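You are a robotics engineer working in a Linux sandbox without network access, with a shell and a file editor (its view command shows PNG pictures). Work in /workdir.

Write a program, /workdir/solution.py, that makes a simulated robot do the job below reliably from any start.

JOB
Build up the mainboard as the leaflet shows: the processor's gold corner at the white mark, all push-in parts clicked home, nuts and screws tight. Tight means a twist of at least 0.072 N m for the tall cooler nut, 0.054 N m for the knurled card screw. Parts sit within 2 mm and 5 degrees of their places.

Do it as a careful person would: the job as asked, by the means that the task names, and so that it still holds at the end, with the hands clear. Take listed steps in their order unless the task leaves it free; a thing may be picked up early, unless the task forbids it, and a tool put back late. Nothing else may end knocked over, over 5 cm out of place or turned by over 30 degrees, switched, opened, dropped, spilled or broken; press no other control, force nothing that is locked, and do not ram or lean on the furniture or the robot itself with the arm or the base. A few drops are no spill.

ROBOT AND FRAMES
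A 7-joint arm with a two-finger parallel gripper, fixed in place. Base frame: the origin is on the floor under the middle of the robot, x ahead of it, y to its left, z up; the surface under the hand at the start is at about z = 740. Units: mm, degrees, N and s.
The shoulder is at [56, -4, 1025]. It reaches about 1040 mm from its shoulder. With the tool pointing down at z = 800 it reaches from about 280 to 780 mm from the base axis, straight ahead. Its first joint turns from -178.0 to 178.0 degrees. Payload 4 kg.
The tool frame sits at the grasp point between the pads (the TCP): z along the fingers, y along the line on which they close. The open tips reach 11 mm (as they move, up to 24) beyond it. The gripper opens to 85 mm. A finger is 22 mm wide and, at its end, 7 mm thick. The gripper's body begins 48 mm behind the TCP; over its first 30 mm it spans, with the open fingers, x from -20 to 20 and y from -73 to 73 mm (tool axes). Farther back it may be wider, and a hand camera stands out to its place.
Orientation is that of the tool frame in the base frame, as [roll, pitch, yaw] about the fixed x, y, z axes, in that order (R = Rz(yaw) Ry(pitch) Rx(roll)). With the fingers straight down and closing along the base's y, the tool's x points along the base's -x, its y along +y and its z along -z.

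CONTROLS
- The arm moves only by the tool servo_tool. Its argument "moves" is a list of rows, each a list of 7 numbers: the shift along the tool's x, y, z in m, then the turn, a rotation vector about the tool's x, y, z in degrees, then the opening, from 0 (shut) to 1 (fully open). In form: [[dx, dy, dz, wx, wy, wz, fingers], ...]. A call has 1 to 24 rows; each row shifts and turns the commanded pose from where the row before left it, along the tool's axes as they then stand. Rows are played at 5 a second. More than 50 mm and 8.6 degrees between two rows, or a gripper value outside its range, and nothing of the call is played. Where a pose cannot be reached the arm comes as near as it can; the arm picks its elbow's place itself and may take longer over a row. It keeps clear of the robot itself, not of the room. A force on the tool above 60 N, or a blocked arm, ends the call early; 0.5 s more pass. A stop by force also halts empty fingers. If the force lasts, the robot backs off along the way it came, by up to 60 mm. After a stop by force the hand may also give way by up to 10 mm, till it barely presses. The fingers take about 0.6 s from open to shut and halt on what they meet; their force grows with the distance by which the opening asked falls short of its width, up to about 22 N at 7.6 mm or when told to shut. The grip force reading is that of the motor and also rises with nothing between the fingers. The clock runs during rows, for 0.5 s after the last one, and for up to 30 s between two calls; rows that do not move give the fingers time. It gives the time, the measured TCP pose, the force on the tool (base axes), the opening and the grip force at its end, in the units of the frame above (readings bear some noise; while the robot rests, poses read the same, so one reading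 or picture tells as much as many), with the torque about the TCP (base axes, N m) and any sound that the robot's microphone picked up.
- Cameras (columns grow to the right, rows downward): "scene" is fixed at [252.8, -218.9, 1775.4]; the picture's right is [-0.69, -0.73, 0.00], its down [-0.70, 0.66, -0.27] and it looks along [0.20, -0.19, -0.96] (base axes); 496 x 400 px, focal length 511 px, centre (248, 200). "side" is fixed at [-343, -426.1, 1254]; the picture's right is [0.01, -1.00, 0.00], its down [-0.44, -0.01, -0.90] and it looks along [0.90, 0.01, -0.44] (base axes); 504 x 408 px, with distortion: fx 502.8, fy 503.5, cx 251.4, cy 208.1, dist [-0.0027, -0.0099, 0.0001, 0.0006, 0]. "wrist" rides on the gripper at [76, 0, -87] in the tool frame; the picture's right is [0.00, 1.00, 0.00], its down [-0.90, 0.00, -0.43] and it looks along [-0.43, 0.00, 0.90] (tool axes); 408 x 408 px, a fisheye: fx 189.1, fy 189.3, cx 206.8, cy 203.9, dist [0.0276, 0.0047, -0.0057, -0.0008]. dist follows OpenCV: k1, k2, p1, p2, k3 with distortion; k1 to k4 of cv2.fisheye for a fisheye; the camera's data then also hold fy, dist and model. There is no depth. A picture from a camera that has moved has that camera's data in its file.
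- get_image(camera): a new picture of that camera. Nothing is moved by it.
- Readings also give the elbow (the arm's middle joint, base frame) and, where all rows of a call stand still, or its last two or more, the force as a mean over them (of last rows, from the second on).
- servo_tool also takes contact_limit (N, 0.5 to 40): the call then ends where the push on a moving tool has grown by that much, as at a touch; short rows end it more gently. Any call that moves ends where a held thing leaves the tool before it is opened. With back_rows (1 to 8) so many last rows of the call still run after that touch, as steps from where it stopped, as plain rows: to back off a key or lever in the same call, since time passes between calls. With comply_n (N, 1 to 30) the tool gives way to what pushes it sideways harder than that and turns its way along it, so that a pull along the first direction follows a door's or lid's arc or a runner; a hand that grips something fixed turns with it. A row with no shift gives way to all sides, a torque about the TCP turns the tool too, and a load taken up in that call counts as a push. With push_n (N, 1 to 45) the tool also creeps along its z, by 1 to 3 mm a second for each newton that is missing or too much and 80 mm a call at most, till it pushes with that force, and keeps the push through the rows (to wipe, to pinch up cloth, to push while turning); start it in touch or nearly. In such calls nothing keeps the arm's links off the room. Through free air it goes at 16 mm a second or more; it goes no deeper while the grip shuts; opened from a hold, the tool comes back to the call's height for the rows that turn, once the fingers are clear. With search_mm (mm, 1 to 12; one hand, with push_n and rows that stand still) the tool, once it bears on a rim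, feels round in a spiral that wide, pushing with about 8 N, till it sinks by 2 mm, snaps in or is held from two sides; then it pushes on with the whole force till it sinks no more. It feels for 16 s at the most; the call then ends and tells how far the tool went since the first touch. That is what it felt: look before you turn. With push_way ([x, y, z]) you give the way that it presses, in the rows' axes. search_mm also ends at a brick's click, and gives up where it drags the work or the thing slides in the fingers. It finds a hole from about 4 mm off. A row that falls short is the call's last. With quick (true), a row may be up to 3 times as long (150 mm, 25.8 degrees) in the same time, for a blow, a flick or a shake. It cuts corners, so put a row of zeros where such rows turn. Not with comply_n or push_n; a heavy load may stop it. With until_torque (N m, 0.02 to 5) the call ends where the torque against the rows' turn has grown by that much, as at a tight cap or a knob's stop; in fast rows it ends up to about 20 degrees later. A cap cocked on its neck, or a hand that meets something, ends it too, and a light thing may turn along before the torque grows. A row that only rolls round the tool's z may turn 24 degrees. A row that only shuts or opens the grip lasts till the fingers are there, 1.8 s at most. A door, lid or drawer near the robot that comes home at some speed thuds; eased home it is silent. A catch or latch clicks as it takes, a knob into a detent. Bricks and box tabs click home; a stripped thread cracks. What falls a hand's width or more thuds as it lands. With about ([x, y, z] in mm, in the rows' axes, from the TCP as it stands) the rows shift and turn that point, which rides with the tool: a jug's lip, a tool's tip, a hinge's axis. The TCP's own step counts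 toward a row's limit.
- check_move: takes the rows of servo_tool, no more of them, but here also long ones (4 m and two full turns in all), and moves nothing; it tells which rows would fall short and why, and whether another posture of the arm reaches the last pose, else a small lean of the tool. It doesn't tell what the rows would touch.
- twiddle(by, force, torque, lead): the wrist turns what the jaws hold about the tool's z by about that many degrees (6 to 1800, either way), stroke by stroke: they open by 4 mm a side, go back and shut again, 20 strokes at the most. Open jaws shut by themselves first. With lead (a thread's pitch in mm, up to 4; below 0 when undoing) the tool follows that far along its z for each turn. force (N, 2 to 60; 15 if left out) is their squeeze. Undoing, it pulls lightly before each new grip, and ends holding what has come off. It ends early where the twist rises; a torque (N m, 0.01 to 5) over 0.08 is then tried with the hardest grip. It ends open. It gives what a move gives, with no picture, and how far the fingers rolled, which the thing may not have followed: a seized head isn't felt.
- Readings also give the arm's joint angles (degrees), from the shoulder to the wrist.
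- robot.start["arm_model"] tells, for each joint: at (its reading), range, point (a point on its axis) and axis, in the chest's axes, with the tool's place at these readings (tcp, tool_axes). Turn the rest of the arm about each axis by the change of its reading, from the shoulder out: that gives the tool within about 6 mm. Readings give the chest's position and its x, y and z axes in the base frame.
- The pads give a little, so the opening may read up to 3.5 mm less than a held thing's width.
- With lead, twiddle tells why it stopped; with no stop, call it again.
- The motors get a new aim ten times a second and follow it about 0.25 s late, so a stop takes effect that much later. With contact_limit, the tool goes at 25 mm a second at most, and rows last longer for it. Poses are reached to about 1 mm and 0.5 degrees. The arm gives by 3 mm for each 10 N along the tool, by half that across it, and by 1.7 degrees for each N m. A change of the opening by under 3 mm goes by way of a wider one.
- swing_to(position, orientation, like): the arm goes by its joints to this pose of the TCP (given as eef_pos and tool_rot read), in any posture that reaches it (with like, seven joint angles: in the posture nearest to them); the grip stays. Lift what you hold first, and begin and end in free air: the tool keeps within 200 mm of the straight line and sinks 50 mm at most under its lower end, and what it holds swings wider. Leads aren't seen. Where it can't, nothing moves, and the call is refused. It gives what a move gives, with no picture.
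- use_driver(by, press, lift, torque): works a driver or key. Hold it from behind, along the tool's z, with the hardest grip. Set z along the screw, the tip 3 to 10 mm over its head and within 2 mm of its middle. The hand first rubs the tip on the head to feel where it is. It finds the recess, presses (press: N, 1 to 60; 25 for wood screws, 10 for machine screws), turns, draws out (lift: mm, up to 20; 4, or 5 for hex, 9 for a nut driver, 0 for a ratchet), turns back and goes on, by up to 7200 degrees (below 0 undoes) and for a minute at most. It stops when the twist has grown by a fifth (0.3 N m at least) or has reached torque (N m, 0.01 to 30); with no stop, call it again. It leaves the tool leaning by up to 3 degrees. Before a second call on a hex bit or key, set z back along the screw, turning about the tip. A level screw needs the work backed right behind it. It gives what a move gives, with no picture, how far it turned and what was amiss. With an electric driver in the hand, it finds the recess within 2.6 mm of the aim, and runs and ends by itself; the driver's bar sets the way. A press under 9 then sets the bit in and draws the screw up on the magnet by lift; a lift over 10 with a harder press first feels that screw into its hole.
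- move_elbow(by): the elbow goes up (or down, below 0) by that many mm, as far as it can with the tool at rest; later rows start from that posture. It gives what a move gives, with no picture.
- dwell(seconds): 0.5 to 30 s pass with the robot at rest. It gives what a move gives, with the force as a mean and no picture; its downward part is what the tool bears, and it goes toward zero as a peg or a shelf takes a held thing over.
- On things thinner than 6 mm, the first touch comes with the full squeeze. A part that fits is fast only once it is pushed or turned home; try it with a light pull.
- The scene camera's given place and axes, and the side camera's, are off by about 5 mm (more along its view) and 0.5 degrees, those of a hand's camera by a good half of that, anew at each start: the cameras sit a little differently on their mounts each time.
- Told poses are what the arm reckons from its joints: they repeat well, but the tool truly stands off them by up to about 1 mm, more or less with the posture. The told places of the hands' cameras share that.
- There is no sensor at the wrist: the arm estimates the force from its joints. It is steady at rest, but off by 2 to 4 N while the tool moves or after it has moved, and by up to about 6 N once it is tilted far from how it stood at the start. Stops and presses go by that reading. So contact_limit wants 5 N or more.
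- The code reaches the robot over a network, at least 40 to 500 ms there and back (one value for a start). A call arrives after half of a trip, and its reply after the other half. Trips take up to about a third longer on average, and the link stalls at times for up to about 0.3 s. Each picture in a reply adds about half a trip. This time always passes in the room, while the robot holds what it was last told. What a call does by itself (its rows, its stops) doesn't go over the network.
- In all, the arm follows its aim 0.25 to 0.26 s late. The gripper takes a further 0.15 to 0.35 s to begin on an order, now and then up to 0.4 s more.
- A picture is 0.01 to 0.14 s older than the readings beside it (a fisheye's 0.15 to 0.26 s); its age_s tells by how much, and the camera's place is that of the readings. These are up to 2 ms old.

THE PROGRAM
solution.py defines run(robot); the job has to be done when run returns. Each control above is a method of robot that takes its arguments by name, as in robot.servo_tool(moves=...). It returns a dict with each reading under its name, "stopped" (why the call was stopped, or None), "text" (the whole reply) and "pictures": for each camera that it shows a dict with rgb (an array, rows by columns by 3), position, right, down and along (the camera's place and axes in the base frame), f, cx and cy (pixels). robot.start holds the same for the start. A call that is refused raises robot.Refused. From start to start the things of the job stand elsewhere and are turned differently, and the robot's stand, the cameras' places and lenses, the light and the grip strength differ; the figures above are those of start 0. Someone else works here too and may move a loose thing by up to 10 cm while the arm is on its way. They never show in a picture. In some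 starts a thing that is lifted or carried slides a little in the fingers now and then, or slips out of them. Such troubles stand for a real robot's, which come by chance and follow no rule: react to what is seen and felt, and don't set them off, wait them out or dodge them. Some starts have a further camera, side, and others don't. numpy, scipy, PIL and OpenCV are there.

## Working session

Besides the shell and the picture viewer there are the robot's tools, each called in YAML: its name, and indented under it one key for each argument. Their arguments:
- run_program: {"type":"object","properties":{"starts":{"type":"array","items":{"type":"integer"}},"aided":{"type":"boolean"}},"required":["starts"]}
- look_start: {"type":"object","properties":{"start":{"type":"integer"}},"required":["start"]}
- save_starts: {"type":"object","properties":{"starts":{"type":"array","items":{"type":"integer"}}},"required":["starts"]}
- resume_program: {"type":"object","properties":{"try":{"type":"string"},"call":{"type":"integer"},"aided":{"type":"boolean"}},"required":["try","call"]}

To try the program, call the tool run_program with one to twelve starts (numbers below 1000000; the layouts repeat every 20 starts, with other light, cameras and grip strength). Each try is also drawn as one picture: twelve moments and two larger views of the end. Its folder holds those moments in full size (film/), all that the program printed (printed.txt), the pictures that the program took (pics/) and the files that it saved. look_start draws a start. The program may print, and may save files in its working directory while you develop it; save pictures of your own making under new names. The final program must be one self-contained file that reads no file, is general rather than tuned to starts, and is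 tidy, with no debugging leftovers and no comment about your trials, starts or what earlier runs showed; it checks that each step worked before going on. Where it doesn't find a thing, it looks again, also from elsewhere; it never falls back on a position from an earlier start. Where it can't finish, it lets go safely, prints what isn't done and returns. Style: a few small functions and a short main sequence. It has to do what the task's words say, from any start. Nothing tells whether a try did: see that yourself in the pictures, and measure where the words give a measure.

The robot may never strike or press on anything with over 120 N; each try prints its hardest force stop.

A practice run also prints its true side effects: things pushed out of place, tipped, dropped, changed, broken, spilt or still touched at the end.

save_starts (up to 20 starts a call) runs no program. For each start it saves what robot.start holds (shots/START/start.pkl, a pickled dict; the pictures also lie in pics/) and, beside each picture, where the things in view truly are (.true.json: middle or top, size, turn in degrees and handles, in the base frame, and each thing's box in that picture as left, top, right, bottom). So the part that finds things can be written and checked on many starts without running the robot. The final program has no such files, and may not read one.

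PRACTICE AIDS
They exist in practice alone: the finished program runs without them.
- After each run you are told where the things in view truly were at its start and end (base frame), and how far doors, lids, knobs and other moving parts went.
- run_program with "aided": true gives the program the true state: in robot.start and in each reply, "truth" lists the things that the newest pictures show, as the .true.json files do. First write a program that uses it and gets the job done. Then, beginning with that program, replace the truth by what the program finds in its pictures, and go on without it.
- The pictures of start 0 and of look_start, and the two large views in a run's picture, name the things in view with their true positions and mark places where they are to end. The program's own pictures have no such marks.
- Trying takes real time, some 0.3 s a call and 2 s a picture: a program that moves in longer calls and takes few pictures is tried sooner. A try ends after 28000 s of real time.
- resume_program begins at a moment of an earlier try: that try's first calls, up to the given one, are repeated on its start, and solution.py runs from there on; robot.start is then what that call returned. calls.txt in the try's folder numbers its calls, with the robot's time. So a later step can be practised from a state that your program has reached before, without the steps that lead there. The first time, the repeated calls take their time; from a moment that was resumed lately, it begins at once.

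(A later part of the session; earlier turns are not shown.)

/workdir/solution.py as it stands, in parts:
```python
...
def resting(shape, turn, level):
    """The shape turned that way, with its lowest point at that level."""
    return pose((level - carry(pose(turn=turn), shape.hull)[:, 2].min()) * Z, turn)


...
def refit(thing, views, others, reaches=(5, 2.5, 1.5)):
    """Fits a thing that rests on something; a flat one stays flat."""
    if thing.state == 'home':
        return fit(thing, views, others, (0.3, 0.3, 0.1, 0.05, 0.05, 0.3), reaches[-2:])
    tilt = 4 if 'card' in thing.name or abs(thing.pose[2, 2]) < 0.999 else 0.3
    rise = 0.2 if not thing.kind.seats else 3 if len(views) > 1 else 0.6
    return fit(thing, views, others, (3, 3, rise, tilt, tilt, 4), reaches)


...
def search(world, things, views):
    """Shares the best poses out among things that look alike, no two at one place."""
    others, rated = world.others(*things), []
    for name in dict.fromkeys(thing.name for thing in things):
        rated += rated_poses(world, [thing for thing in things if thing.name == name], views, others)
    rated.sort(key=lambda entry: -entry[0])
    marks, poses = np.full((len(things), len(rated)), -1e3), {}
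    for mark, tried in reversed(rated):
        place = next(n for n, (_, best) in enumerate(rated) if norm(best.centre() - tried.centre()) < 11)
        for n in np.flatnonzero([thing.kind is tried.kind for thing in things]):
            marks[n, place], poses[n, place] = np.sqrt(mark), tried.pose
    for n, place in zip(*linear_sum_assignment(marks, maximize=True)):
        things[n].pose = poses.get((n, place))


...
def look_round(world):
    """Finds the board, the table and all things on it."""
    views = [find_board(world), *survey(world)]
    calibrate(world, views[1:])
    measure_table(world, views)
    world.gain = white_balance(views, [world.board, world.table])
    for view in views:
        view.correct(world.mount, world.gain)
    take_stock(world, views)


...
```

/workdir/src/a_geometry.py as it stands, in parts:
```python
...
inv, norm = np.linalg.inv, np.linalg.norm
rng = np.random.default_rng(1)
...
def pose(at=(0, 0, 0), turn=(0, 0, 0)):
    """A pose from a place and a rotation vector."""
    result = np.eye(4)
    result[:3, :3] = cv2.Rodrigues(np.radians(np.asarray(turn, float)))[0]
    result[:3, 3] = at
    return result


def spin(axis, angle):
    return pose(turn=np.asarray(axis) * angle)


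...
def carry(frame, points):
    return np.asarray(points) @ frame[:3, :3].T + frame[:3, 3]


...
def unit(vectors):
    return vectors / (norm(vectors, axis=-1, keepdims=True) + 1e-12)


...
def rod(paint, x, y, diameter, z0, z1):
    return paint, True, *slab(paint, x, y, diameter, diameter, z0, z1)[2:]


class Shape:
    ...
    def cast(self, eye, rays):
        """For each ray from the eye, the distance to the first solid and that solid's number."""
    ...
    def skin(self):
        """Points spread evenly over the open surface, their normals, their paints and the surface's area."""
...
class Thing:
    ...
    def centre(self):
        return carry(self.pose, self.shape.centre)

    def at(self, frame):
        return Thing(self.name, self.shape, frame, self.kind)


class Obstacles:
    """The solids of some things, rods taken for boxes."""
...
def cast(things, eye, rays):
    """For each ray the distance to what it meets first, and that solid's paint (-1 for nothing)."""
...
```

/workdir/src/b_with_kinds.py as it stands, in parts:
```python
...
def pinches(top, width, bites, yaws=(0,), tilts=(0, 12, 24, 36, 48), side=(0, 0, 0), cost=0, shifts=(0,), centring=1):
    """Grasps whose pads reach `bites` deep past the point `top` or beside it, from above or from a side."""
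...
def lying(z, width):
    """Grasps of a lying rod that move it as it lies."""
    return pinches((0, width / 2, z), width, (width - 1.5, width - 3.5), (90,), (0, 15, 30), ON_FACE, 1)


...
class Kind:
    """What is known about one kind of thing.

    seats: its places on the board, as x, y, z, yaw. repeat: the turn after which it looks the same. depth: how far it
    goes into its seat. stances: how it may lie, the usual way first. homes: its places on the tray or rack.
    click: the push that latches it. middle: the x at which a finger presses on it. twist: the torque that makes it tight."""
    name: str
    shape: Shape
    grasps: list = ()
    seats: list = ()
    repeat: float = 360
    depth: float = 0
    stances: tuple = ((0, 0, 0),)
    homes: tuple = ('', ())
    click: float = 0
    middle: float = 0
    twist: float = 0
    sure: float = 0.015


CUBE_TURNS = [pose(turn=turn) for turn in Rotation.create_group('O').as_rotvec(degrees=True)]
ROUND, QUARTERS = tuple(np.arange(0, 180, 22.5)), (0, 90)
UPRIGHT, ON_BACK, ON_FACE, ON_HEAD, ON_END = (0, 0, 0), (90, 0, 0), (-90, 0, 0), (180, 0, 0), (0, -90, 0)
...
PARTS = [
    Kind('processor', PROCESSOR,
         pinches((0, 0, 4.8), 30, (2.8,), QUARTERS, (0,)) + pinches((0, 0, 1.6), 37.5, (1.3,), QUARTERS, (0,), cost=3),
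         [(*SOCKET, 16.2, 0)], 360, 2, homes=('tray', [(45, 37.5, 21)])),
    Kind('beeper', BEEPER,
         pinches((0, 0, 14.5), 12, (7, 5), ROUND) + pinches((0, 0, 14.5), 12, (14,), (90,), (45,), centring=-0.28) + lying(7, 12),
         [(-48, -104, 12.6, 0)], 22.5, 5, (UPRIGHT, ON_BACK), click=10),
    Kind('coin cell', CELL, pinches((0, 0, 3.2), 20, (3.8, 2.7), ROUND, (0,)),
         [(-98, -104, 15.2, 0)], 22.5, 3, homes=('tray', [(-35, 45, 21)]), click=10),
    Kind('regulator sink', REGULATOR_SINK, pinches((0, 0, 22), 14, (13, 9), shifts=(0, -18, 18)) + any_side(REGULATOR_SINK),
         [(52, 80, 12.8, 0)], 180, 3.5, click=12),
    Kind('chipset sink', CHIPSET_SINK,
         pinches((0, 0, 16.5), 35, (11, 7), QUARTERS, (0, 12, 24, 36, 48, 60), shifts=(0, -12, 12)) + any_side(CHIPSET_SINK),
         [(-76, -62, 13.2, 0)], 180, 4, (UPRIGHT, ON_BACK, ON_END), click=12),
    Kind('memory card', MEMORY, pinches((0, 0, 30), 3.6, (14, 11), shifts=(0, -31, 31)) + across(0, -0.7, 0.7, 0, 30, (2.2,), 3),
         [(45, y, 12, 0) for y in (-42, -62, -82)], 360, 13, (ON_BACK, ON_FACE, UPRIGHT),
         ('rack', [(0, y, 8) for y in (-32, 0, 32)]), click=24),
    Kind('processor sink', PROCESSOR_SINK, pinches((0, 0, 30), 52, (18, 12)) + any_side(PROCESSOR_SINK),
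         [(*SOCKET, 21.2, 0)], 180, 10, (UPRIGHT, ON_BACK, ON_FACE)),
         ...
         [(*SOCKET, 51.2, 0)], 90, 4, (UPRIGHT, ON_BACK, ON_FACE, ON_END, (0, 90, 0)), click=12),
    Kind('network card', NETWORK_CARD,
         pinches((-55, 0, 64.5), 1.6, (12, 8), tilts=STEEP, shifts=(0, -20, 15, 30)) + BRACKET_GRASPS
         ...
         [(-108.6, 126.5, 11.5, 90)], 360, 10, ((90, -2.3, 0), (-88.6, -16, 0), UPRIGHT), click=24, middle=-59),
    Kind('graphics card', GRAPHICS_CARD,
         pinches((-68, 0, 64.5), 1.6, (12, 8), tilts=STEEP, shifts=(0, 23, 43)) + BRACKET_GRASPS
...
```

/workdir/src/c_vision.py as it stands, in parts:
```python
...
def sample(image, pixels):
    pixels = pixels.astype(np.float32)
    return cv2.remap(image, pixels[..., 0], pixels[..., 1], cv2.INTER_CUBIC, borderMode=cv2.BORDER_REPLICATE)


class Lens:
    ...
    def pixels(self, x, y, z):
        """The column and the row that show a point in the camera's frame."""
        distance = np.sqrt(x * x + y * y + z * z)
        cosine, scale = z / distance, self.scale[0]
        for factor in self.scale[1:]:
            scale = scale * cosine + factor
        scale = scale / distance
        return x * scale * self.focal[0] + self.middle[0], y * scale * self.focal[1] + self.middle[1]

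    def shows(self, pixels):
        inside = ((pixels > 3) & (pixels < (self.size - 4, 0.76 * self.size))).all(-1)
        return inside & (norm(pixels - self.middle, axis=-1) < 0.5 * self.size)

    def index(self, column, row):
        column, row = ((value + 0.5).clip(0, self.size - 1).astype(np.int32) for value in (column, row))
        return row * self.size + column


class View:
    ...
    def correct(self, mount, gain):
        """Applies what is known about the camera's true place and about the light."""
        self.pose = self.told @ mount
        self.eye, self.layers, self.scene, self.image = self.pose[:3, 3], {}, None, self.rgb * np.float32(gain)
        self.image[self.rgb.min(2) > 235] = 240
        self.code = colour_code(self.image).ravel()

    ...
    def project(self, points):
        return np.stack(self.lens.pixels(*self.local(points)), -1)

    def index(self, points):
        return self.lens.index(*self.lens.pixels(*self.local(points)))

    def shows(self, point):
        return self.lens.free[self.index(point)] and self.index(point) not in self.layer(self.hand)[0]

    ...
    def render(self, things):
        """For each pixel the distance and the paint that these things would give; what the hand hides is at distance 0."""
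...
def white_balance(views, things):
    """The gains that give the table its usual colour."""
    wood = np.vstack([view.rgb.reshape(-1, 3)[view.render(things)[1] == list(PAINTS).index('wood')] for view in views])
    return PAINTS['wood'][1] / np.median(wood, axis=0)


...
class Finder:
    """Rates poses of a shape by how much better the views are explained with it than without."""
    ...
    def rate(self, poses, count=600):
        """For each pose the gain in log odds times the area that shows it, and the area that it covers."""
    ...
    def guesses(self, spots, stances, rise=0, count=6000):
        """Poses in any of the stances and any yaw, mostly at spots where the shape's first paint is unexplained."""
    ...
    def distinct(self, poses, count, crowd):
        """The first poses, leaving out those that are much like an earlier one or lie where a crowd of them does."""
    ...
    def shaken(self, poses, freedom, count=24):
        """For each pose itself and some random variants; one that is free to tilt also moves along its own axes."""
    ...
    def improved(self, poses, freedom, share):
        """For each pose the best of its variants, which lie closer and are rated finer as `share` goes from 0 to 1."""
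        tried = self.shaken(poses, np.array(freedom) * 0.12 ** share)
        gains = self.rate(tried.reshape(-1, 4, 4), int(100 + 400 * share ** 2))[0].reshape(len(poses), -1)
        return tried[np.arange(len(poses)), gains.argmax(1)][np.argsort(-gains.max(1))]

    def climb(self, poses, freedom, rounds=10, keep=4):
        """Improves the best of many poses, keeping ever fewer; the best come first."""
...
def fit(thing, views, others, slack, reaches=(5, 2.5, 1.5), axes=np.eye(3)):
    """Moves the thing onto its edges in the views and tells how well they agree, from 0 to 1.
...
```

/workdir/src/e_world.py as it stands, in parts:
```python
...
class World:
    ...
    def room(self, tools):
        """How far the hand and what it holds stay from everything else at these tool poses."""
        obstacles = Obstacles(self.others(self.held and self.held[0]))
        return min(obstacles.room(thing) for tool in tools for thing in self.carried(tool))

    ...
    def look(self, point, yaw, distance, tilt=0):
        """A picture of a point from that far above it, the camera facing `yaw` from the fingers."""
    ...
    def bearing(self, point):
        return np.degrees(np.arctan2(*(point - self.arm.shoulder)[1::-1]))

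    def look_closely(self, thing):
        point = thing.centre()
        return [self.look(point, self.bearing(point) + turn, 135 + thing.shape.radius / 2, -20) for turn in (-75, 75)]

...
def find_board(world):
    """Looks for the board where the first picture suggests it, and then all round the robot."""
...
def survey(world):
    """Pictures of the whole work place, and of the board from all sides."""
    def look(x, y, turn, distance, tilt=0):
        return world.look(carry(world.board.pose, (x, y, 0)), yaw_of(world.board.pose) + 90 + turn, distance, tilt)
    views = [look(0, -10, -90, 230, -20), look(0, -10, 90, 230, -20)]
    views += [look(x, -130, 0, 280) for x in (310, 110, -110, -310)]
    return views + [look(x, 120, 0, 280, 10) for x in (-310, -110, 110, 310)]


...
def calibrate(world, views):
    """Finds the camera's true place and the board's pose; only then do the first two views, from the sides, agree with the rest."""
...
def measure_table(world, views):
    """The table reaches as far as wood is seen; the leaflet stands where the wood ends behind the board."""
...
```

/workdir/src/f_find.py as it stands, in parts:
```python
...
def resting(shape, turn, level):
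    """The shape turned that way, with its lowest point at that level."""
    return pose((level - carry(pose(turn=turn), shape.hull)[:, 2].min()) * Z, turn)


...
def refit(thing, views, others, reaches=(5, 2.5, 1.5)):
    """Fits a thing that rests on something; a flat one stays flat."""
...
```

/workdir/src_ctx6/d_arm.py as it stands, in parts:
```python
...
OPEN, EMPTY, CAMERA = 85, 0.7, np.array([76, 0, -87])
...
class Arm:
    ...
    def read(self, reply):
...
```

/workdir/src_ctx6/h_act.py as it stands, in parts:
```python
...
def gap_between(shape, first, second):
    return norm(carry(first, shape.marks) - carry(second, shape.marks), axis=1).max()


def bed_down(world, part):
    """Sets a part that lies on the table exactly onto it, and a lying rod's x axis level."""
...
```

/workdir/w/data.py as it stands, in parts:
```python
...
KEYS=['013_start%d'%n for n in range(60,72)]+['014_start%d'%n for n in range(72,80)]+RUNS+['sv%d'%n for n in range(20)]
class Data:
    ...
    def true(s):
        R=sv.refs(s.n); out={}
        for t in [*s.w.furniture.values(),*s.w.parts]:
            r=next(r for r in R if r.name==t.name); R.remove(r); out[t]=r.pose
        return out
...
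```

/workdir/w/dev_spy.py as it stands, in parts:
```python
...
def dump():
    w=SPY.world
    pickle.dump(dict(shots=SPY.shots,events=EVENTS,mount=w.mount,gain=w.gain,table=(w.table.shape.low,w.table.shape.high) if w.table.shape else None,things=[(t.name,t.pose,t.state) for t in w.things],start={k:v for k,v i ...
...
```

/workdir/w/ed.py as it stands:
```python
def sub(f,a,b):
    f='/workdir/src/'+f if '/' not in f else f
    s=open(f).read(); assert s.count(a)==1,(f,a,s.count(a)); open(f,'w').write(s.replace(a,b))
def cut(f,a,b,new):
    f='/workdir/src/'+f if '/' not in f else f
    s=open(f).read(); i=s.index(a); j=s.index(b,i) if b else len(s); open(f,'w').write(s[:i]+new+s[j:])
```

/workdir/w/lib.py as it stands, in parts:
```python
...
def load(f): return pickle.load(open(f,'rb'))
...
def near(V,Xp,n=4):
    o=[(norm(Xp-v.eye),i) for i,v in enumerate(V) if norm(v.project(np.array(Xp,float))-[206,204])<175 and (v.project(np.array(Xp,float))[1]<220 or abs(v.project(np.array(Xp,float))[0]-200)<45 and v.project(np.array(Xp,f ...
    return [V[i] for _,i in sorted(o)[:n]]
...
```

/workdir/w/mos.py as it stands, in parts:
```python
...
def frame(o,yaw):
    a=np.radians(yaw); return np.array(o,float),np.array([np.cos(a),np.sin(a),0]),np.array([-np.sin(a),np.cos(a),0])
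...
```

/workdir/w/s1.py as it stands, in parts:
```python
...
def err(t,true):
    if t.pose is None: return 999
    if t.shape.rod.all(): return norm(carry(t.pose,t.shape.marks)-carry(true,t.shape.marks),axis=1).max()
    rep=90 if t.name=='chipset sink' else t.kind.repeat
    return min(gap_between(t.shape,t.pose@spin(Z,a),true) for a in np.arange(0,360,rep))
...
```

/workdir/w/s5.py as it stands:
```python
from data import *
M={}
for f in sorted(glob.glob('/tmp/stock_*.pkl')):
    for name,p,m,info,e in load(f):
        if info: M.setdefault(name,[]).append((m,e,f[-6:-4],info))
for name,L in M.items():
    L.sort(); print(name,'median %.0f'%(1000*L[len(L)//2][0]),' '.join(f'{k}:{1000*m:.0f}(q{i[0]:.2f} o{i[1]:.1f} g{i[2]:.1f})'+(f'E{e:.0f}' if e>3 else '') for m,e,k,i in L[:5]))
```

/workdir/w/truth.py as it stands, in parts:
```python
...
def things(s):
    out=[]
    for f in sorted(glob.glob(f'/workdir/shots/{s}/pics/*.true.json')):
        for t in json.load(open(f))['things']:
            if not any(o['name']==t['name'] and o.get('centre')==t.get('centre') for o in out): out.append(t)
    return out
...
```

```bash
cd /workdir/w; export OMP_NUM_THREADS=1 OPENBLAS_NUM_THREADS=1; python3 - <<'E'
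from ed import *
sub('c_vision.py','scale = scale / distance','scale = scale / (distance * (z > 0) + 1e-3)')
E
cat > s6.py <<'E'
from s1 import *
def go(k):
    D=Data(KEYS[k]); w=D.w; T=D.true(); out=[]; p=w.parts[1]; VV=D.V[:15]
    for t in T: t.pose=T[t]
    for t in T:
        if t is not p: refit(t,near(VV,t.centre(),4),w.others(t),(3,1.5))
    others=w.others(p); F=Finder(p.shape,VV,others); g,c=F.rate(T[p][None]); out.append(f'true g{g[0]:.0f} c{c[0]:.0f}')
    shape=p.shape
    for seed in range(4):
        spots = carry(w.table.pose, rng.uniform((*w.table.shape.low[0, :2], 2), (480, 330, 45), (100000, 3)))
        G=F.guesses(spots, [resting(shape, turn, w.level) for turn in p.kind.stances], 12)
        d=norm(G[:,:2,3]-T[p][:2,3],axis=1); r=F.rate(G,100)[0]
        pl=F.climb(G,np.array([4,4,3,0,0,20]),10,10); gg=F.rate(pl)[0]; dd=norm(pl[:,:2,3]-T[p][:2,3],axis=1)
        out.append(f'| n{(d<10).sum()} rank{(r>r[d<10].max(initial=-1e9)).sum()} ->{dd.argmin() if dd.min()<12 else "X"} g{gg.max():.0f}..{gg.min():.0f}')
    out.append(str([carry(inv(w.board.pose),x[:3,3]).round().astype(int).tolist() for x in pl[:5]]))
    return f'{k} '+' '.join(out)
with Pool(2,maxtasksperchild=1) as p:
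    for r in p.imap(go,[0,6,9,10,14,2,19,18]): print(r,flush=True)
E
time python3 s6.py
```

```text
0 true g213 c171 | n59 rank0 ->0 g293..85 | n54 rank0 ->0 g291..94 | n68 rank0 ->0 g299..112 | n50 rank0 ->0 g291..86 [[113, 47, 10], [-31, -134, 18], [-184, 138, 11], [-218, -71, 16], [178, -140, 3]]
6 true g220 c179 | n69 rank0 ->1 g244..98 | n89 rank0 ->1 g250..104 | n66 rank0 ->1 g238..99 | n86 rank0 ->1 g238..103 [[-130, 102, 9], [-25, 50, 10], [216, -26, 3], [-148, 63, 18], [211, -90, 3]]
9 true g137 c195 | n54 rank21 ->7 g272..136 | n66 rank5 ->4 g256..144 | n90 rank5 ->X g258..132 | n49 rank9 ->8 g276..137 [[-85, 144, 20], [-187, 222, 10], [-298, -79, 16], [-279, -77, 15], [-212, 144, 5]]
10 true g191 c187 | n66 rank0 ->1 g251..88 | n62 rank0 ->1 g256..83 | n66 rank0 ->1 g254..92 | n60 rank0 ->1 g252..80 [[-64, -190, 6], [-37, 37, 11], [-209, -124, 14], [-245, -117, 15], [-66, -227, 4]]
14 true g197 c171 | n126 rank0 ->1 g241..63 | n102 rank0 ->1 g255..62 | n105 rank0 ->1 g256..60 | n97 rank0 ->1 g256..63 [[-247, -127, 15], [120, 57, 10], [-267, -119, 19], [-293, -105, 14], [-67, 44, 12]]
2 true g166 c197 | n75 rank0 ->3 g259..167 | n98 rank0 ->1 g268..152 | n114 rank1 ->2 g249..142 | n79 rank1 ->1 g248..161 [[287, 143, 23], [339, -113, 19], [280, 116, 20], [262, 158, 22], [248, 130, 20]]
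19 true g212 c221 | n50 rank0 ->0 g292..85 | n69 rank0 ->0 g281..86 | n70 rank0 ->0 g302..76 | n52 rank6 ->0 g292..91 [[90, -211, 3], [-109, 218, 9], [-117, -135, 19], [18, -113, 12], [-95, -135, 10]]
18 true g224 c137 | n52 rank0 ->1 g298..130 | n56 rank0 ->1 g308..151 | n46 rank0 ->1 g294..145 | n93 rank0 ->1 g306..144 [[-162, 117, 19], [131, 132, 1], [-173, -117, 18], [-179, -144, 18], [177, -42, 3]]
real	0m29.687s
user	0m49.207s
sys	0m8.062s
```

```bash
cd /workdir/w; export OMP_NUM_THREADS=1 OPENBLAS_NUM_THREADS=1; cat > s7.py <<'E'
from s1 import *
def dots(frame,views,others):
    angles=np.linspace(0,2*np.pi,12,endpoint=False); rings=np.array([np.c_[r*np.cos(angles),r*np.sin(angles),0*angles+14.5] for r in (0.7,1.8,3.8)])
    top=carry(frame,14.5*Z); out=[]
    for view in views:
        f=unit(view.eye-top)@frame[:3,2]; d=norm(view.eye-top)
        if f>.45 and view.render(others)[0][view.index(top)]>d-3 and d<350:
            grey=sample(view.image,view.project(carry(frame,rings))).mean(2); out.append(grey[:2].max()-np.median(grey[2]))
    return np.array(out).round().astype(int)
def go(k):
    D=Data(KEYS[k]); w=D.w; T=D.true(); p=w.parts[1]; VV=D.V[:15]+[D.V[j] for i in(1,len(w.parts)-1,len(w.parts)-2) for j in D.tags['close',i]]
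    for t in T: t.pose=T[t]
    for t in (p,*w.parts[-2:]): refit(t,near(VV,t.centre(),4),w.others(t),(3,1.5))
    o=w.others(p,*w.parts[-2:])
    return f'{k} {dots(p.pose,VV,o)} flip {dots(p.pose@pose(14.5*Z,180*X),VV,o)} screw {dots(w.parts[-2].pose@pose(7.5*Z),VV,o)}'
with Pool(2,maxtasksperchild=1) as p:
    for r in p.imap(go,range(20)): print(r,flush=True)
E
time python3 s7.py
```

```text
0 [122  44  36  55  22  99  68  55  72  25  75] flip [] screw [-3 -1  2  3  3  0  1  1  2  2  3  1]
1 [28 40 30] flip [-2] screw []
2 [ 81  37  89 100 192  40] flip [] screw [ 1 -1  3  1  2  4  2  3  4]
3 [ 56 176  86] flip [] screw [ 0  3  2  4  0 10  4  3  1  2  2]
4 [108  79 136 126  78] flip [] screw [4 4 3 3 3 3 5 4 2 5]
5 [ 81  69  32  55  38 118  66  65 110  23] flip [] screw [-15   1   2   1   5  -1   3   5   4]
6 [ 57 142 110  55  91  47 131  75  78] flip [] screw [ 6  1  4 10  1  3  2  3  0  1  1  2]
7 [ 34  55  64 158  94  70 168  53] flip [] screw [0 2 2 1 2 4 3 1 2 0 1]
8 [113  59 158  79   8] flip [] screw [-5  4  4  2  4  4  3  3  2]
9 [ 35  93  33 109  92  29 125 148  55  84] flip [] screw [3 5 5 1 2 2 2 6]
10 [ 49 150 105  73  55  99  40 128  68  82] flip [] screw [-4  5  3  5  0  3  1  1  3]
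11 [107 106  80 176 183 114] flip [] screw [3 2 3 7 9 5 3 3 3]
12 [ 85 172 112  69 144  92 122  48  87] flip [] screw [4 3 4 5 3 1 4 6 2 2 2]
13 [132  63  72  56 115  35  76  96  39] flip [] screw [8 5 6 4 3 2 3 1]
14 [223   8  54 106  42 143 100  76 104  72 201] flip [] screw [5 3 4 2 4 5 2 3 2 2 3]
15 [115 153 127 145] flip [] screw [-4 -6  5 -5  0]
16 [204 125 107 201  81] flip [] screw [2 5 2 5 7 3 4 4 3]
17 [125  87  86 168  81] flip [] screw [6 8 8 5 9 3 2 4 6 4 3]
18 [169  59 147  96  90  76] flip [] screw [2 2 3 3 6 2 2 0 1 1 1]
19 [  6  58  11  39  16  65  81 107 124] flip [] screw [-4 -3 -2 -4  1 11  1  2  2  2]
real	0m53.239s
user	1m21.752s
sys	0m20.334s
```

```bash
cd /workdir/w; export OMP_NUM_THREADS=1 OPENBLAS_NUM_THREADS=1; cat > ../src/f_find.py <<'E'
# ---------------------------------------------------------------- finding the things

SEARCH_ORDER = [('graphics card',), ('network card',), ('processor sink',), ('fan',), ('regulator sink',), ('chipset sink',),
                ('memory card',), ('processor',), ('nut', 'screw', 'beeper', 'coin cell')]
SURE, DOUBTFUL = 0.06, 0.025


def resting(shape, turn, level):
    """The shape turned that way, with its lowest point at that level."""
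    return pose((level - carry(pose(turn=turn), shape.hull)[:, 2].min()) * Z, turn)


def homes(world, kind):
    name, places = kind.homes
    return [world.furniture[name].pose @ pose(place) for place in places]


def send_home(world):
    """Puts the untouched parts onto their places on the tray and the rack."""
    for kind in PARTS:
        for part, home in zip([part for part in world.parts if part.kind is kind], homes(world, kind)):
            if part.state == 'home':
                part.pose = home


def refit(thing, views, others, reaches):
    """Fits a thing that rests on something; a flat one stays flat."""
    tilt = 4 if 'card' in thing.name or abs(thing.pose[2, 2]) < 0.999 else 0.3
    return fit(thing, views, others, (3, 3, 3 if thing.kind.seats else 0.1, tilt, tilt, 4), reaches)


def variants(kind, frame, others, askew):
    """The ways in which a thing could lie about where a pose has it."""
    shape, middle = kind.shape, pose(kind.shape.middle[0])
    if not shape.rod.all():
        return [frame @ middle @ turn @ inv(middle) for turn in CUBE_TURNS
                if (askew or turn[2, 2] > 0.9) and np.allclose(abs(turn[:3, :3]) @ shape.half[0], shape.half[0], 0.5)]
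    centre = carry(frame, shape.centre)
    grounds = centre[2] + 500 - cast(others, centre + 500 * Z, unit(np.array([X, Y, -X, -Y]) * 6 - 500 * Z))[0]
    stances = [spin(Z, yaw) @ resting(shape, turn, ground) for ground in {grounds.min().round(), grounds.max().round()}
               for turn in kind.stances for yaw in range(0, 360, 90 if turn is ON_BACK else 360)]
    return [pose((centre - carry(stance, shape.centre)) * (X + Y)) @ stance for stance in stances]


def candidates(world, kind, finder, others, askew):
    """The poses of a thing that suit the colours best, at a few places."""
    shape, table, small = kind.shape, world.table, kind.shape.rod.all()
    spots = carry(table.pose, rng.uniform((*table.shape.low[0, :2], 2), (520, 350, 45), (100000, 3)))
    stride, tilt = 2 + shape.radius / 6, 20 * (askew and not small)
    rise = 30 if askew else 12 * bool(kind.seats)
    freedom = np.array([stride, stride, rise / 4, tilt, tilt, np.degrees(stride / shape.radius)])
    guesses = finder.guesses(spots, [resting(shape, turn, world.level) for turn in kind.stances], rise)
    places = finder.climb(guesses, freedom, 10 + tilt // 2, 15 if small else 4)
    poses = np.array([variant for place in places for variant in variants(kind, place, others, askew)])
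    for share in np.linspace(0, 1, 8):
        poses = finder.improved(poses, freedom * ((1, 1, 0, 0, 0, 2) if small else 0.4), share)
    return list(finder.distinct(poses, 60 if small else 16, 5 if small else 16))


def dot_votes(frame, views, others):
    """How many more of the views show the light dot on a beeper's top than show a plain top."""
    angles, top, votes = np.linspace(0, 2 * np.pi, 12), carry(frame, 14.5 * Z), 0
    rings = carry(frame, [np.c_[radius * np.cos(angles), radius * np.sin(angles), [14.5] * 12] for radius in (0.7, 1.8, 3.8)])
    for view in views:
        free = view.render(others)[0][view.index(top)]
        if unit(view.eye - top) @ frame[:3, 2] > 0.45 and norm(view.eye - top) < min(free + 3, 350):
            grey = sample(view.image, view.project(rings)).mean(2)
            votes += np.sign(grey[:2].max() - np.median(grey[2]) - 15)
    return votes


def plausible(thing, views, others, obstacles):
    """From 0 to 1, whether the thing could rest as it is, and whether a beeper has its dot at the right end."""
    odds = (1 - 0.3 * (thing.pose[2, 2] < 0.9)) / (1 + (obstacles.room(thing, enough=10) / min(thing.shape.radius / 4, 6)) ** 2)
    if thing.name == 'beeper':
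        top, bottom = (dot_votes(thing.pose @ end, views, others) for end in (np.eye(4), pose(14.5 * Z, ON_HEAD)))
        odds *= 1 if top > 0 else 0.4 if top == 0 and bottom <= 0 else 0.15
    return odds


def placings(world, things, views, others):
    """Things of one kind in many poses, each marked for how well it suits colours and edges and could rest there."""
    kind, known = things[0].kind, [thing.pose for thing in things if thing.pose is not None]
    finder, obstacles = Finder(kind.shape, views, others), Obstacles(others)
    at_home = [home for home in homes(world, kind) if all(norm((home - other.pose)[:3, 3]) > 5 for other in others)]
    askew, small = 'card' in kind.name or any(thing.state == 'lost' for thing in things), kind.shape.rod.all()

    def placed(frame):
        tried = things[0].at(frame)
        tried.views = sorted(views, key=lambda view: norm(view.eye - tried.centre()) + 500 * (not view.shows(tried.centre())))[:4]
        match = refit(tried, tried.views, others, (3, 1.5) if small else (8, 4, 2, 1.5))
        (gain,), (cover,) = finder.rate(tried.pose[None])
        odds = plausible(tried, views, others, obstacles)
        for home in at_home:
            if norm((tried.pose - home)[:3, 3] * (1, 1, 0.5)) < 3 and tried.pose[2, 2] > 0.99:
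                odds, tried.pose[2, 3] = 1.5, home[2, 3]
        tried.mark = match ** 2 * odds * max(gain + 0.8 * cover, 0.01 * cover) / kind.shape.skin()[3]
        return tried

    found = [placed(frame) for frame in at_home + known + candidates(world, kind, finder, others, askew)]
    for rank in (3, 2, 1, 0, 0) * 4 * int(askew and not small):
        near = sorted(found, key=lambda tried: -tried.mark)[rank % len(found)].pose
        found.append(placed(finder.shaken(near[None], np.array([4, 4, 4, 8, 8, 5]))[0, 1 + len(found) % 2]))
    return found


def search(world, things, views):
    """Shares the best poses out among things that look alike, no two at one place."""
    others, found = world.others(*things), []
    for name in dict.fromkeys(thing.name for thing in things):
        found += placings(world, [thing for thing in things if thing.name == name], views, others)
    found.sort(key=lambda tried: -tried.mark)
    marks, best = np.zeros((len(things), len(found))), {}
    for tried in reversed(found):
        place = next(n for n, first in enumerate(found) if norm(first.centre() - tried.centre()) < 14 + tried.shape.half[0].min() ** 2)
        for n in np.flatnonzero([thing.kind is tried.kind for thing in things]):
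            marks[n, place], best[n, place] = np.sqrt(tried.mark * tried.shape.skin()[3]) + 1, tried
    for n, place in zip(*linear_sum_assignment(marks, maximize=True)):
        tried = best.get((n, place), things[n])
        things[n].pose, things[n].views, things[n].mark = tried.pose, tried.views, tried.mark


def make_sure(world, group, views):
    """Looks closely at each of these things and searches again while any is in doubt; gives the views with the new ones."""
    seen = []
    for _ in range(4):
        unseen = [part for part in group if part.kind.seats and all(norm(part.centre() - point) > 30 for point in seen)]
        doubtful = group if unseen else [part for part in group if part.mark < SURE]
        for part in sorted(unseen, key=lambda part: world.bearing(part.centre())):
            views, seen = views + world.look_closely(part), [*seen, part.centre()]
        if doubtful:
            search(world, doubtful, views)
    return views


def take_stock(world, views, wanted=SEARCH_ORDER):
    """Finds the tray, the stand, the rack and those of the wanted parts that lie loose."""
    furniture, rack = list(world.furniture.values()), world.furniture['rack']
    search(world, furniture, views)
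    make_sure(world, furniture, views)
    rack.pose = rack.pose @ spin(Z, 180 * (rack.pose[:3, 0] @ world.board.pose[:3, 0] < 0))
    send_home(world)
    groups = [[part for part in world.parts if part.name in names and part.state in ('loose', 'lost')] for names in wanted]
    for group in filter(None, groups):
        search(world, group, views)
    for group in groups:
        views = make_sure(world, group, views)


def look_round(world):
    """Finds the board, the table and all things on it."""
    views = [find_board(world), *survey(world)]
    calibrate(world, views[1:11])
    measure_table(world, views[:11])
    world.gain = white_balance(views[:11], [world.board, world.table])
    for view in views:
        view.correct(world.mount, world.gain)
    take_stock(world, views)


def find_again(world, part):
    """Looks for a part round where it last was and, failing that, over the whole work place."""
    point, part.state, world.arm.opening = np.append(part.centre()[:2], world.level + 10), 'lost', OPEN
    views = [world.look(point, world.bearing(point) + turn, 220, -20) for turn in (-90, 0, 90)]
    search(world, [part], views)
    if part.mark > DOUBTFUL:
        views = make_sure(world, [part], views)
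    if part.mark < SURE or norm(part.centre() - point) > 130:
        take_stock(world, views + survey(world), [names for names in SEARCH_ORDER if part.name in names])
    part.state = 'loose'


def fins_lie_across(sink, view):
    steps = np.linspace(-14, 14, 57)
    top = carry(sink.pose, np.dstack([*np.meshgrid(steps, steps), np.full((57, 57), sink.shape.high[0, 2])]))
    grey = sample(view.image, view.project(top)).sum(2)
    return np.diff(grey.mean(1)).std() > np.diff(grey.mean(0)).std()


def confirm(world, part, views):
    """Fits the part, or what it stands on, anew with these pictures; tells whether they show it there."""
    before = part.pose
    if part.state == 'home':
        holder = world.furniture[part.kind.homes[0]]
        refit(holder, views, world.others(holder), (5, 2.5, 1.5))
        send_home(world)
    else:
        refit(part, [*views, *part.views[:2]], world.others(part), (2.5, 1.5) if part.views else (8, 4, 2, 1.5))
    seen, others = part.at(part.pose), world.others(part)
    match = fit(seen, views, others, (1, 1, 0.3, 0.3, 0.3, 0.5), (1.5,))
    (gain,), (cover,) = Finder(part.shape, views, others).rate(seen.pose[None])
    part.info = match, gain / (cover + 1e-9)
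    if match < 0.18 or gain < -1.2 * cover:
        part.pose = before
        return False
    if part.name == 'chipset sink' and fins_lie_across(part, views[0]):
        part.pose = part.pose @ spin(Z, 90)
    part.views = part.views or views
    return True


E
python3 - <<'E'
from ed import *
sub('b_with_kinds.py',"    sure: float = 0.015\n","")
sub('f_find.py',"< 14 + tried.shape.half[0].min() ** 2)","< 14 + 0.3 * tried.shape.radius)")
sub('e_world.py',"135 + thing.shape.radius / 2, -20)","135 + thing.shape.radius / 2, -32)")
sub('e_world.py',"    return views + [look(x, 120, 0, 280, 10) for x in (-310, -110, 110, 310)]","""    views += [look(x, 120, 0, 280, 10) for x in (-310, -110, 110, 310)]
    return views + [look(x, y, turn, 160, -20) for x, y, turn in ((60, 50, -90), (-60, 50, -90), (-60, -50, 90), (60, -50, 90))]""")
sub('b_with_kinds.py',"centring=-0.28) + lying(7, 12),\n         [(-48, -104, 12.6, 0)], 22.5, 5, (UPRIGHT, ON_BACK)","centring=-0.28) + lying(7, 12)\n         + pinches((0, 0, 0), 12, (14,), ROUND, (45,), ON_HEAD, centring=-0.28) + pinches((0, 0, 0), 12, (7,), ROUND, (0,), ON_HEAD),\n         [(-48, -104, 12.6, 0)], 22.5, 5, (UPRIGHT, ON_BACK, ON_HEAD)")
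s=open('s1.py').read()
s=s.replace("    out=[]\n    for t in T:","""    out=[]; conf=[]
    for i,p in enumerate(w.parts):
        if D.tags.get(('hover',i)):
            j=D.tags['hover',i][0]; q=min((q for q in w.parts if q.name==p.name),key=lambda q:err(q,T[p])); b,st=q.pose,q.state
            if q.state=='loose':
                lib.bed_down(w,q); b=q.pose; vv=q.views; res=[]
                for a in range(4):
                    q.pose=pose(carry(spin(Z,a*90+20),(12+15*a,0,0)))@b; res.append((confirm(w,q,[D.V[j]]),q.info))
                q.pose=b
            else: res=[]
            ok=confirm(w,q,[D.V[j]]); b2=q.pose; info=q.info; confirm(w,q,[D.V[j]])
            conf.append((q.name,ok,info,gap_between(q.shape,b,b2),gap_between(q.shape,b2,q.pose),err(q,T[p]),res))
    pickle.dump(conf,open(f'/tmp/conf_{key}.pkl','wb'))
    for t in T:""")
open('s1.py','w').write(s)
s=open('s5.py').read().replace("if info: M","if m: M").replace("(q{i[0]:.2f} o{i[1]:.1f} g{i[2]:.1f})","")
s+='''
M={}
for f in sorted(glob.glob('/tmp/conf_*.pkl')):
    if '68' in f: continue
    for c in load(f): M.setdefault(c[0],[]).append((f[-6:-4],*c))
for name,L in M.items():
    I=np.array([c[3] for c in L]); F=[(c[0],np.round(r[1],2)) for c in L for r in c[7] if r[0]]
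    print(name,'q',np.sort(I[:,0])[:3],'g',np.sort(I[:,1])[:3],'moved',np.sort([c[4] for c in L])[-3:],'again',np.sort([c[5] for c in L])[-2:],'NO',[c[0] for c in L if not c[2]],'falsepos',len(F),F[:3])
'''
open('s5.py','w').write(s)
E
rm /tmp/stock_*; (time python3 s1.py 0 20; python3 s5.py) > /tmp/s1.out 2>&1 &
sleep 5; cat fake.py | head -120
```

```text
"""kinematic stand-in for dry runs: python3 fake.py LAYOUT [slip=name,name] [dev files]"""
import sys,os,glob,pickle,time
os.makedirs('/tmp/fk%s'%sys.argv[1],exist_ok=True); os.chdir('/tmp/fk%s'%sys.argv[1]); sys.path.insert(0,'/workdir/w')
from pl import *
import lib
class Refused(Exception): pass
class Robot:
    Refused=Refused
    def __init__(s,n,slips=(),moves=()):
        s.T=mkworld(n); s.start=dict(Fake(n).start); s.pic=s.start['pictures']['wrist']; s.arm=s.T.arm; s.tcp=s.arm.tcp; s.q=np.array(s.start['joint angles']); s.w=85.; s.held=None; s.t=0; s.slips=list(slips); s.moves=list(moves); s.r=np.random.default_rng(n); s.dist=0
        s.cam=inv(s.tcp)@View(s.pic,None,s.T.lens,np.eye(4),(1,1,1)).told; s.turned=0; s.hits=set()
        for p in s.T.parts: bed_down(s.T,p)
        s.T.leaflet.shape=Shape(box('white', -210, 210, 0, 2, 0, 300), box('white', -214, 214, 2, 130, -4, 300), step=6)
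    def reply(s,stopped=None,text='',**k):
        return dict({'stopped':stopped,'text':text,'clock':s.t,'eef_pos':s.tcp[:3,3].tolist(),'tool_rot':Rotation.from_matrix(s.tcp[:3,:3]).as_euler('xyz',degrees=True).tolist(),'ft_force':[0,0,0],'torque':[0,0,0],'grip_width':s.w,'joint angles':s.q.tolist()},**k)
    def seat(s,p):
        for x,y,z,yaw in p.kind.seats:
            S=s.T.board.pose@P(x,y,z,yaw); d=(p.pose-S)[:3,3]
            if norm(d[:2])<4 and p.pose[2,2]>.99 and d[2]<p.kind.depth+4: return S,d
        return None,None
    def check(s):
        p=s.held and s.held[0]; O=Obstacles(s.T.others(p))
        for t in [Thing('hand',hand(round(s.w)),s.tcp)]+([p] if p and s.seat(p)[0] is None else []):
            g=O.gaps(t,enough=0)
            if g.min()<-1 and (t.name,O.owner[g.argmin()].name) not in s.hits and not(t.name=='hand' and s.w<1):
                s.hits.add((t.name,O.owner[g.argmin()].name)); print(f'   !! t{s.t:.0f} {t.name} in {O.owner[g.argmin()].name}{g.argmin()-list(O.owner).index(O.owner[g.argmin()])} by {-g.min():.1f} tcp',carry(inv(s.T.board.pose),s.tcp[:3,3]))
    def put(s,tool):
        q=s.arm.posture(tool)[0]
        if q is None:
            wr=norm(tool[:3,3]-WRIST*tool[:3,2]-s.arm.shoulder)
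            if wr>734: print('   !! out of reach',wr); return False
        else: s.q=q
        if s.held: s.dist+=norm((tool-s.tcp)[:2,3]); s.held[0].pose=tool@s.held[1]
        s.tcp=tool; return True
    def drop(s,p,rad=40):
        for k in range(200):
            f=spin(Z,s.r.uniform(0,360))@resting(p.shape,p.kind.stances[s.r.integers(max(1,len(p.kind.stances)-('card' in p.name)))],s.T.level)
            f[:2,3]+=p.centre()[:2]+s.r.normal(0,rad+k,2)-carry(f,p.shape.centre)[:2]; c=carry(inv(s.T.board.pose),carry(f,p.shape.centre))
            if Obstacles(s.T.others(p,s.T.table)).room(p.at(f))>3 and c[0]>-380 and c[1]>-200 and c[1]<200 and c[0]<400: break
        p.pose=f; print(f'   ** {p.name} now at',c,f[2,:3])
    def slip(s):
        if s.held and s.held[0].name in s.slips and s.dist>60:
            p=s.held[0]; s.slips.remove(p.name); s.drop(p); s.held=None; s.w=0; return True
    def fingers(s,want):
        if s.held:
            if want>s.w+1: 
                p=s.held[0]; s.held=None; S,d=s.seat(p)
                if S is not None: print(f'   t{s.t:.0f} {p.name} released at',s.T.board.pose[:3,:3].T@d,'tilt %.1f'%np.degrees(np.arccos(min(1,p.pose[2,2]))),'yaw %.1f'%((yaw_of(inv(S)@p.pose)+p.kind.repeat/2)%p.kind.repeat-p.kind.repeat/2)); p.pose=S@spin(Z,yaw_of(inv(S)@p.pose))
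                else:
                    h=carry(p.pose,p.shape.hull)[:,2].min()-s.T.level; print(f'   t{s.t:.0f} {p.name} put down {h:.1f} over the table',p.pose[2,:3])
                    if h<8: p.pose=pose(-h*Z)@p.pose
            else: return
        if want<s.w:
            for p in s.T.parts:
                L=carry(inv(s.tcp)@p.pose,np.vstack([p.shape.skin()[0],p.shape.rims()[:,:3]])); e=tip(min(s.w,20+want))
                for _ in range(2):
                    m=(abs(L[:,0])<11)&(L[:,2]<e)&(L[:,2]>e-37)&(abs(L[:,1])<s.w/2)
                    if m.any(): e=tip(np.ptp(L[m,1]))
                if m.sum()>1 and np.ptp(L[m,1])>want:
                    s.w=np.ptp(L[m,1]); s.held=p,pose(-Y*(L[m,1].max()+L[m,1].min())/2)@inv(s.tcp)@p.pose; s.dist=0; s.turned=0; s.snapped=False; return
        s.w=want
    def servo_tool(s,moves,contact_limit=None,push_n=None,**k):
        assert 1<=len(moves)<=24; s.t+=.7; text=''
        if s.moves and not s.held and s.t>150:
            p=next(p for p in s.T.parts if p.name==s.moves[0])
            if norm((p.centre()-s.tcp[:3,3])[:2])<150: s.moves.pop(0); s.drop(p)
        for r in moves:
            assert norm(r[:3])<=.05 and (norm(r[3:6])<=8.6 or norm(r[:5])==0 and abs(r[5])<=24) and 0<=r[6]<=1 and all(type(a) in(int,float) for a in r),r
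            s.t+=.2; s.fingers(r[6]*85); end=s.tcp@pose(np.array(r[:3])*1000,r[3:6])
            for tool in between(s.tcp,end,int(norm(r[:3])*1000/(.5 if contact_limit else 15))+2)[1:]:
                down=tool[2,3]<s.tcp[2,3]-.01
                if not s.put(tool): return s.reply()
                if s.slip(): return s.reply('the held thing left the tool')
                if contact_limit and down:
                    if s.held:
                        p=s.held[0]; S,d=s.seat(p)
                        if S is not None and d[2]<0: return s.reply('force','heard: snap' if 0<p.kind.click<20 else '')
                        if S is None and carry(p.pose,p.shape.hull)[:,2].min()<s.T.level-.3: return s.reply('force')
                    elif s.w<1 and Obstacles(s.T.parts).room(Thing('',hand(0),s.tcp))<0: return s.reply('force')
                if not contact_limit: s.check()
            s.check()
        if push_n and push_n>25: text='heard: snap'
        return s.reply(text=text)
    def swing_to(s,position,orientation,like):
        T=pose(position); T[:3,:3]=Rotation.from_euler('xyz',orientation,degrees=True).as_matrix(); s.t+=abs(s.q-like).max()/20+1
        for q in np.linspace(s.q,like,30):
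            s.put(s.arm.tool_at(q)); s.check()
            if s.slip(): return s.reply('the held thing left the tool')
        s.put(T); return s.reply()
    def dwell(s,seconds): s.t+=seconds+.3; return s.reply()
    def twiddle(s,by,**k):
        s.t+=58; s.turned+=by; w=s.w
        for a in range(-120,121,20):
            T=s.tcp; s.tcp=T@spin(Z,a); s.check(); s.tcp=T
        s.fingers(w+8 if s.held else w); return s.reply(**{'fingers rolled':by if s.turned<1000 else 200})
    def get_image(s,camera):
        C=s.tcp@s.cam; p=dict(s.pic,position=C[:3,3],right=C[:3,0],down=C[:3,1],along=C[:3,2]); H=Thing('hand',hand(round(s.w)),s.tcp)
        v=View(p,H,s.T.lens,s.T.mount,(1,1,1)); dep,paint=v.render(s.T.others()); col=np.array([c[1] for c in PAINTS.values()],np.float32)[paint]
        pts=np.zeros((len(dep),3)); pts[s.T.lens.free]=s.T.lens.rays@v.pose[:3,:3].T; pts=(pts*dep[:,None]).reshape(408,408,3)
        nrm=unit(np.cross(np.gradient(pts,axis=0),np.gradient(pts,axis=1))).reshape(-1,3); col*=(.72+.33*abs(nrm@unit(np.array([.2,.3,1]))))[:,None]; col[dep==0]=30
        col[(paint==1)&(dep>600)]=(150,148,140)
        col=col.reshape(408,408,3); pad=Thing('',PADS,s.tcp)
        im=cv2.GaussianBlur(col,(0,0),.7)+s.r.normal(0,2,col.shape); p['rgb']=im.clip(0,255).astype(np.uint8); s.t+=.4
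        return {'pictures':{'wrist':p}}
if __name__=='__main__':
    opt=dict(a.split('=') for a in sys.argv[2:] if '=' in a); f=lambda k:[x.replace('_',' ') for x in opt.get(k,'').split(',') if x]
    R=Robot(int(sys.argv[1]),f('slip'),f('move'))
    for a in sys.argv[2:]:
        if a.endswith('.py'): exec(compile(open('/workdir/w/'+a).read(),a,'exec'),lib.__dict__)
    t0=time.time(); lib.run(R); print('sim %.0f s, real %.0f s'%(R.t,time.time()-t0))
```

```bash
cd /workdir/runs; for n in 57 43 46; do echo "== $n"; tail -12 012_start$n/log.txt | cut -c1-200; tail -3 012_start$n/calls.txt | cut -c1-420; tail -3 012_start$n/printed.txt | cut -c1-400; done; grep -h failed 01[34]*/log.txt | cut -c1-300
```

```text
== 57
   #73 t153 servo_tool 1  [35.  15.8 83.4] F [0.8 3.1 2.6] Tz -0.18 w 77.2 j3 6 
   #74 t155 servo_tool 1 {'contact_limit': 9} [48.5 29.7 54.6] F [1.6 2.6 2.3] Tz -0.22 w 77.2 j3 8 
   #75 t156 dwell 0  [48.7 29.6 54.6] F [2.  2.1 2.1] Tz -0.23 w 77.2 j3 8 
   #76 t157 servo_tool 1  [48.7 29.6 54.6] F [1.7 2.1 2.3] Tz -0.21 w 77.2 j3 8 
   #77 t158 servo_tool 3  [48.7 29.8 54.6] F [0.7 2.  2.1] Tz -0.14 w 63.9 j3 8 
   #78 t160 servo_tool 1 {'contact_limit': 20} [48.5 29.1 74.8] F [0.3 0.6 0.3] Tz -0.07 w 63.9 j3 6 
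   #79 t160 servo_tool 1  [48.8 29.1 94.1] F [0.  1.9 0.7] Tz -0.11 w 63.9 j3 3 
   #80 t162 dwell 0  [48.5 29.4 94.4] F [-0.1  2.   0.6] Tz -0.15 w 63.9 j3 3 
   #81 t164 servo_tool 2 {'contact_limit': 6} [48.4 30.2 54.5] F [-0.4  2.7  1.3] Tz -0.08 w 63.9 j3 8 stopped in row 2: contact
   #82 t166 servo_tool 3  [48.1 29.1 54.4] F [0.  2.1 1.9] Tz -0.06 w 76.3 j3 9 
   #83 t167 servo_tool 2  [ 48.8  28.9 119. ] F [-1.   1.9  0.5] Tz 0.12 w 76.3 j3 1 
cpu 35.01631836
81 164.4 s servo_tool
82 166.4 s servo_tool
83 167.4 s servo_tool
Stopped: it found no way there; nothing moved. Not done: processor, beeper, coin cell, regulator sink, chipset sink, memory card, memory card, memory card, processor sink, nut, nut, fan, network card, graphics card, screw, screw
== 43
   #204 t362 servo_tool 1  [-375.7 -291.9    2.7] F [0.4 0.4 0.6] Tz -0.29 w 14.0 j3 -2 
   #205 t364 servo_tool 1 {'contact_limit': 9} [-364.3 -259.6    2.6] F [-1.  -0.2  1.2] Tz -0.21 w 14.0 j3 1 
   #206 t366 dwell 0  [-364.2 -259.6    2.7] F [-0.4 -0.9  0.4] Tz -0.28 w 14.0 j3 1 
   #207 t366 servo_tool 1  [-364.2 -258.6    2.6] F [0.3 1.  1.3] Tz -0.52 w 14.0 j3 1 
   #208 t368 servo_tool 3  [-364.2 -258.6    2.5] F [0.4 0.8 1.3] Tz -0.46 w 1.7 j3 1 
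   #209 t369 servo_tool 1 {'contact_limit': 20} [-363.8 -258.4   23. ] F [-0.1 -1.5  0.8] Tz -0.27 w 1.7 j3 1 
   #210 t371 servo_tool 6  [-363.5 -258.7  249.3] F [-0.2  0.2 -1.6] Tz -0.34 w 1.7 j3 -0 
   #211 t372 dwell 0  [-363.8 -259.   248.6] F [-0.4 -0.4  0.9] Tz -0.32 w 1.7 j3 -0 
   #212 t383 servo_tool 6 {'contact_limit': 6} [-363.4 -258.6    2.5] F [-0.1  1.   1.4] Tz -0.3 w 1.7 j3 1 
   #213 t384 servo_tool 3  [-363.4 -258.6    2.6] F [-0.1  0.8  2.4] Tz -0.32 w 14.0 j3 1 
   #214 t386 servo_tool 4  [-363.6 -258.6  165.9] F [ 0.2 -1.1  0.6] Tz -0.27 w 14.0 j3 1 
cpu 54.44193474
212 382.8 s servo_tool
213 384.4 s servo_tool
214 385.9 s servo_tool
Stopped: it found no way there; nothing moved. Not done: processor, beeper, regulator sink, chipset sink, memory card, memory card, memory card, processor sink, nut, nut, fan, network card, graphics card, screw, screw
== 46
   #118 t234 servo_tool 1  [-274.6 -290.1    2.6] F [-0.8 -0.6  0.6] Tz 0.06 w 13.5 j3 -2 
   #119 t235 dwell 0  [-274.7 -290.     2.8] F [-0.6  0.6  0.3] Tz 0.01 w 13.5 j3 -2 
   #120 t238 servo_tool 1 {'contact_limit': 9} [-263.7 -256.4    2.4] F [0.4 0.8 0.2] Tz -0.13 w 13.5 j3 1 
   #121 t239 dwell 0  [-263.8 -256.4    2.6] F [ 0.2  0.9 -0.5] Tz -0.18 w 13.5 j3 1 
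   #122 t241 servo_tool 3  [-263.8 -256.4    2.5] F [-0.1  0.7 -0.1] Tz -0.14 w 1.5 j3 1 
   #123 t242 servo_tool 1 {'contact_limit': 20} [-263.8 -256.3   22.6] F [-1.  -0.2 -0.4] Tz -0.05 w 1.5 j3 1 
   #124 t244 servo_tool 5  [-264.2 -256.9  218.5] F [-0.1 -0.4 -0.7] Tz 0.05 w 1.5 j3 1 
   #125 t246 dwell 0  [-264.2 -256.8  217.9] F [-1.3  0.9  0.2] Tz 0.13 w 1.5 j3 1 
   #126 t255 servo_tool 5 {'contact_limit': 6} [-263.6 -256.9    3.5] F [-0.4  0.4 -0.4] Tz -0.09 w 1.5 j3 2 
   #127 t257 servo_tool 3  [-263.6 -256.9    3.7] F [ 0.1 -0.3 -0.1] Tz -0.21 w 14.0 j3 2 
   #128 t259 servo_tool 4  [-263.9 -256.9  165.4] F [-0.3  0.7  0. ] Tz -0.07 w 14.0 j3 1 
cpu 34.717250499
126 255.3 s servo_tool
127 257.1 s servo_tool
128 258.9 s servo_tool
Stopped: it found no way there; nothing moved. Not done: processor, beeper, regulator sink, chipset sink, memory card, memory card, memory card, processor sink, nut, nut, fan, network card, graphics card, screw, screw
```

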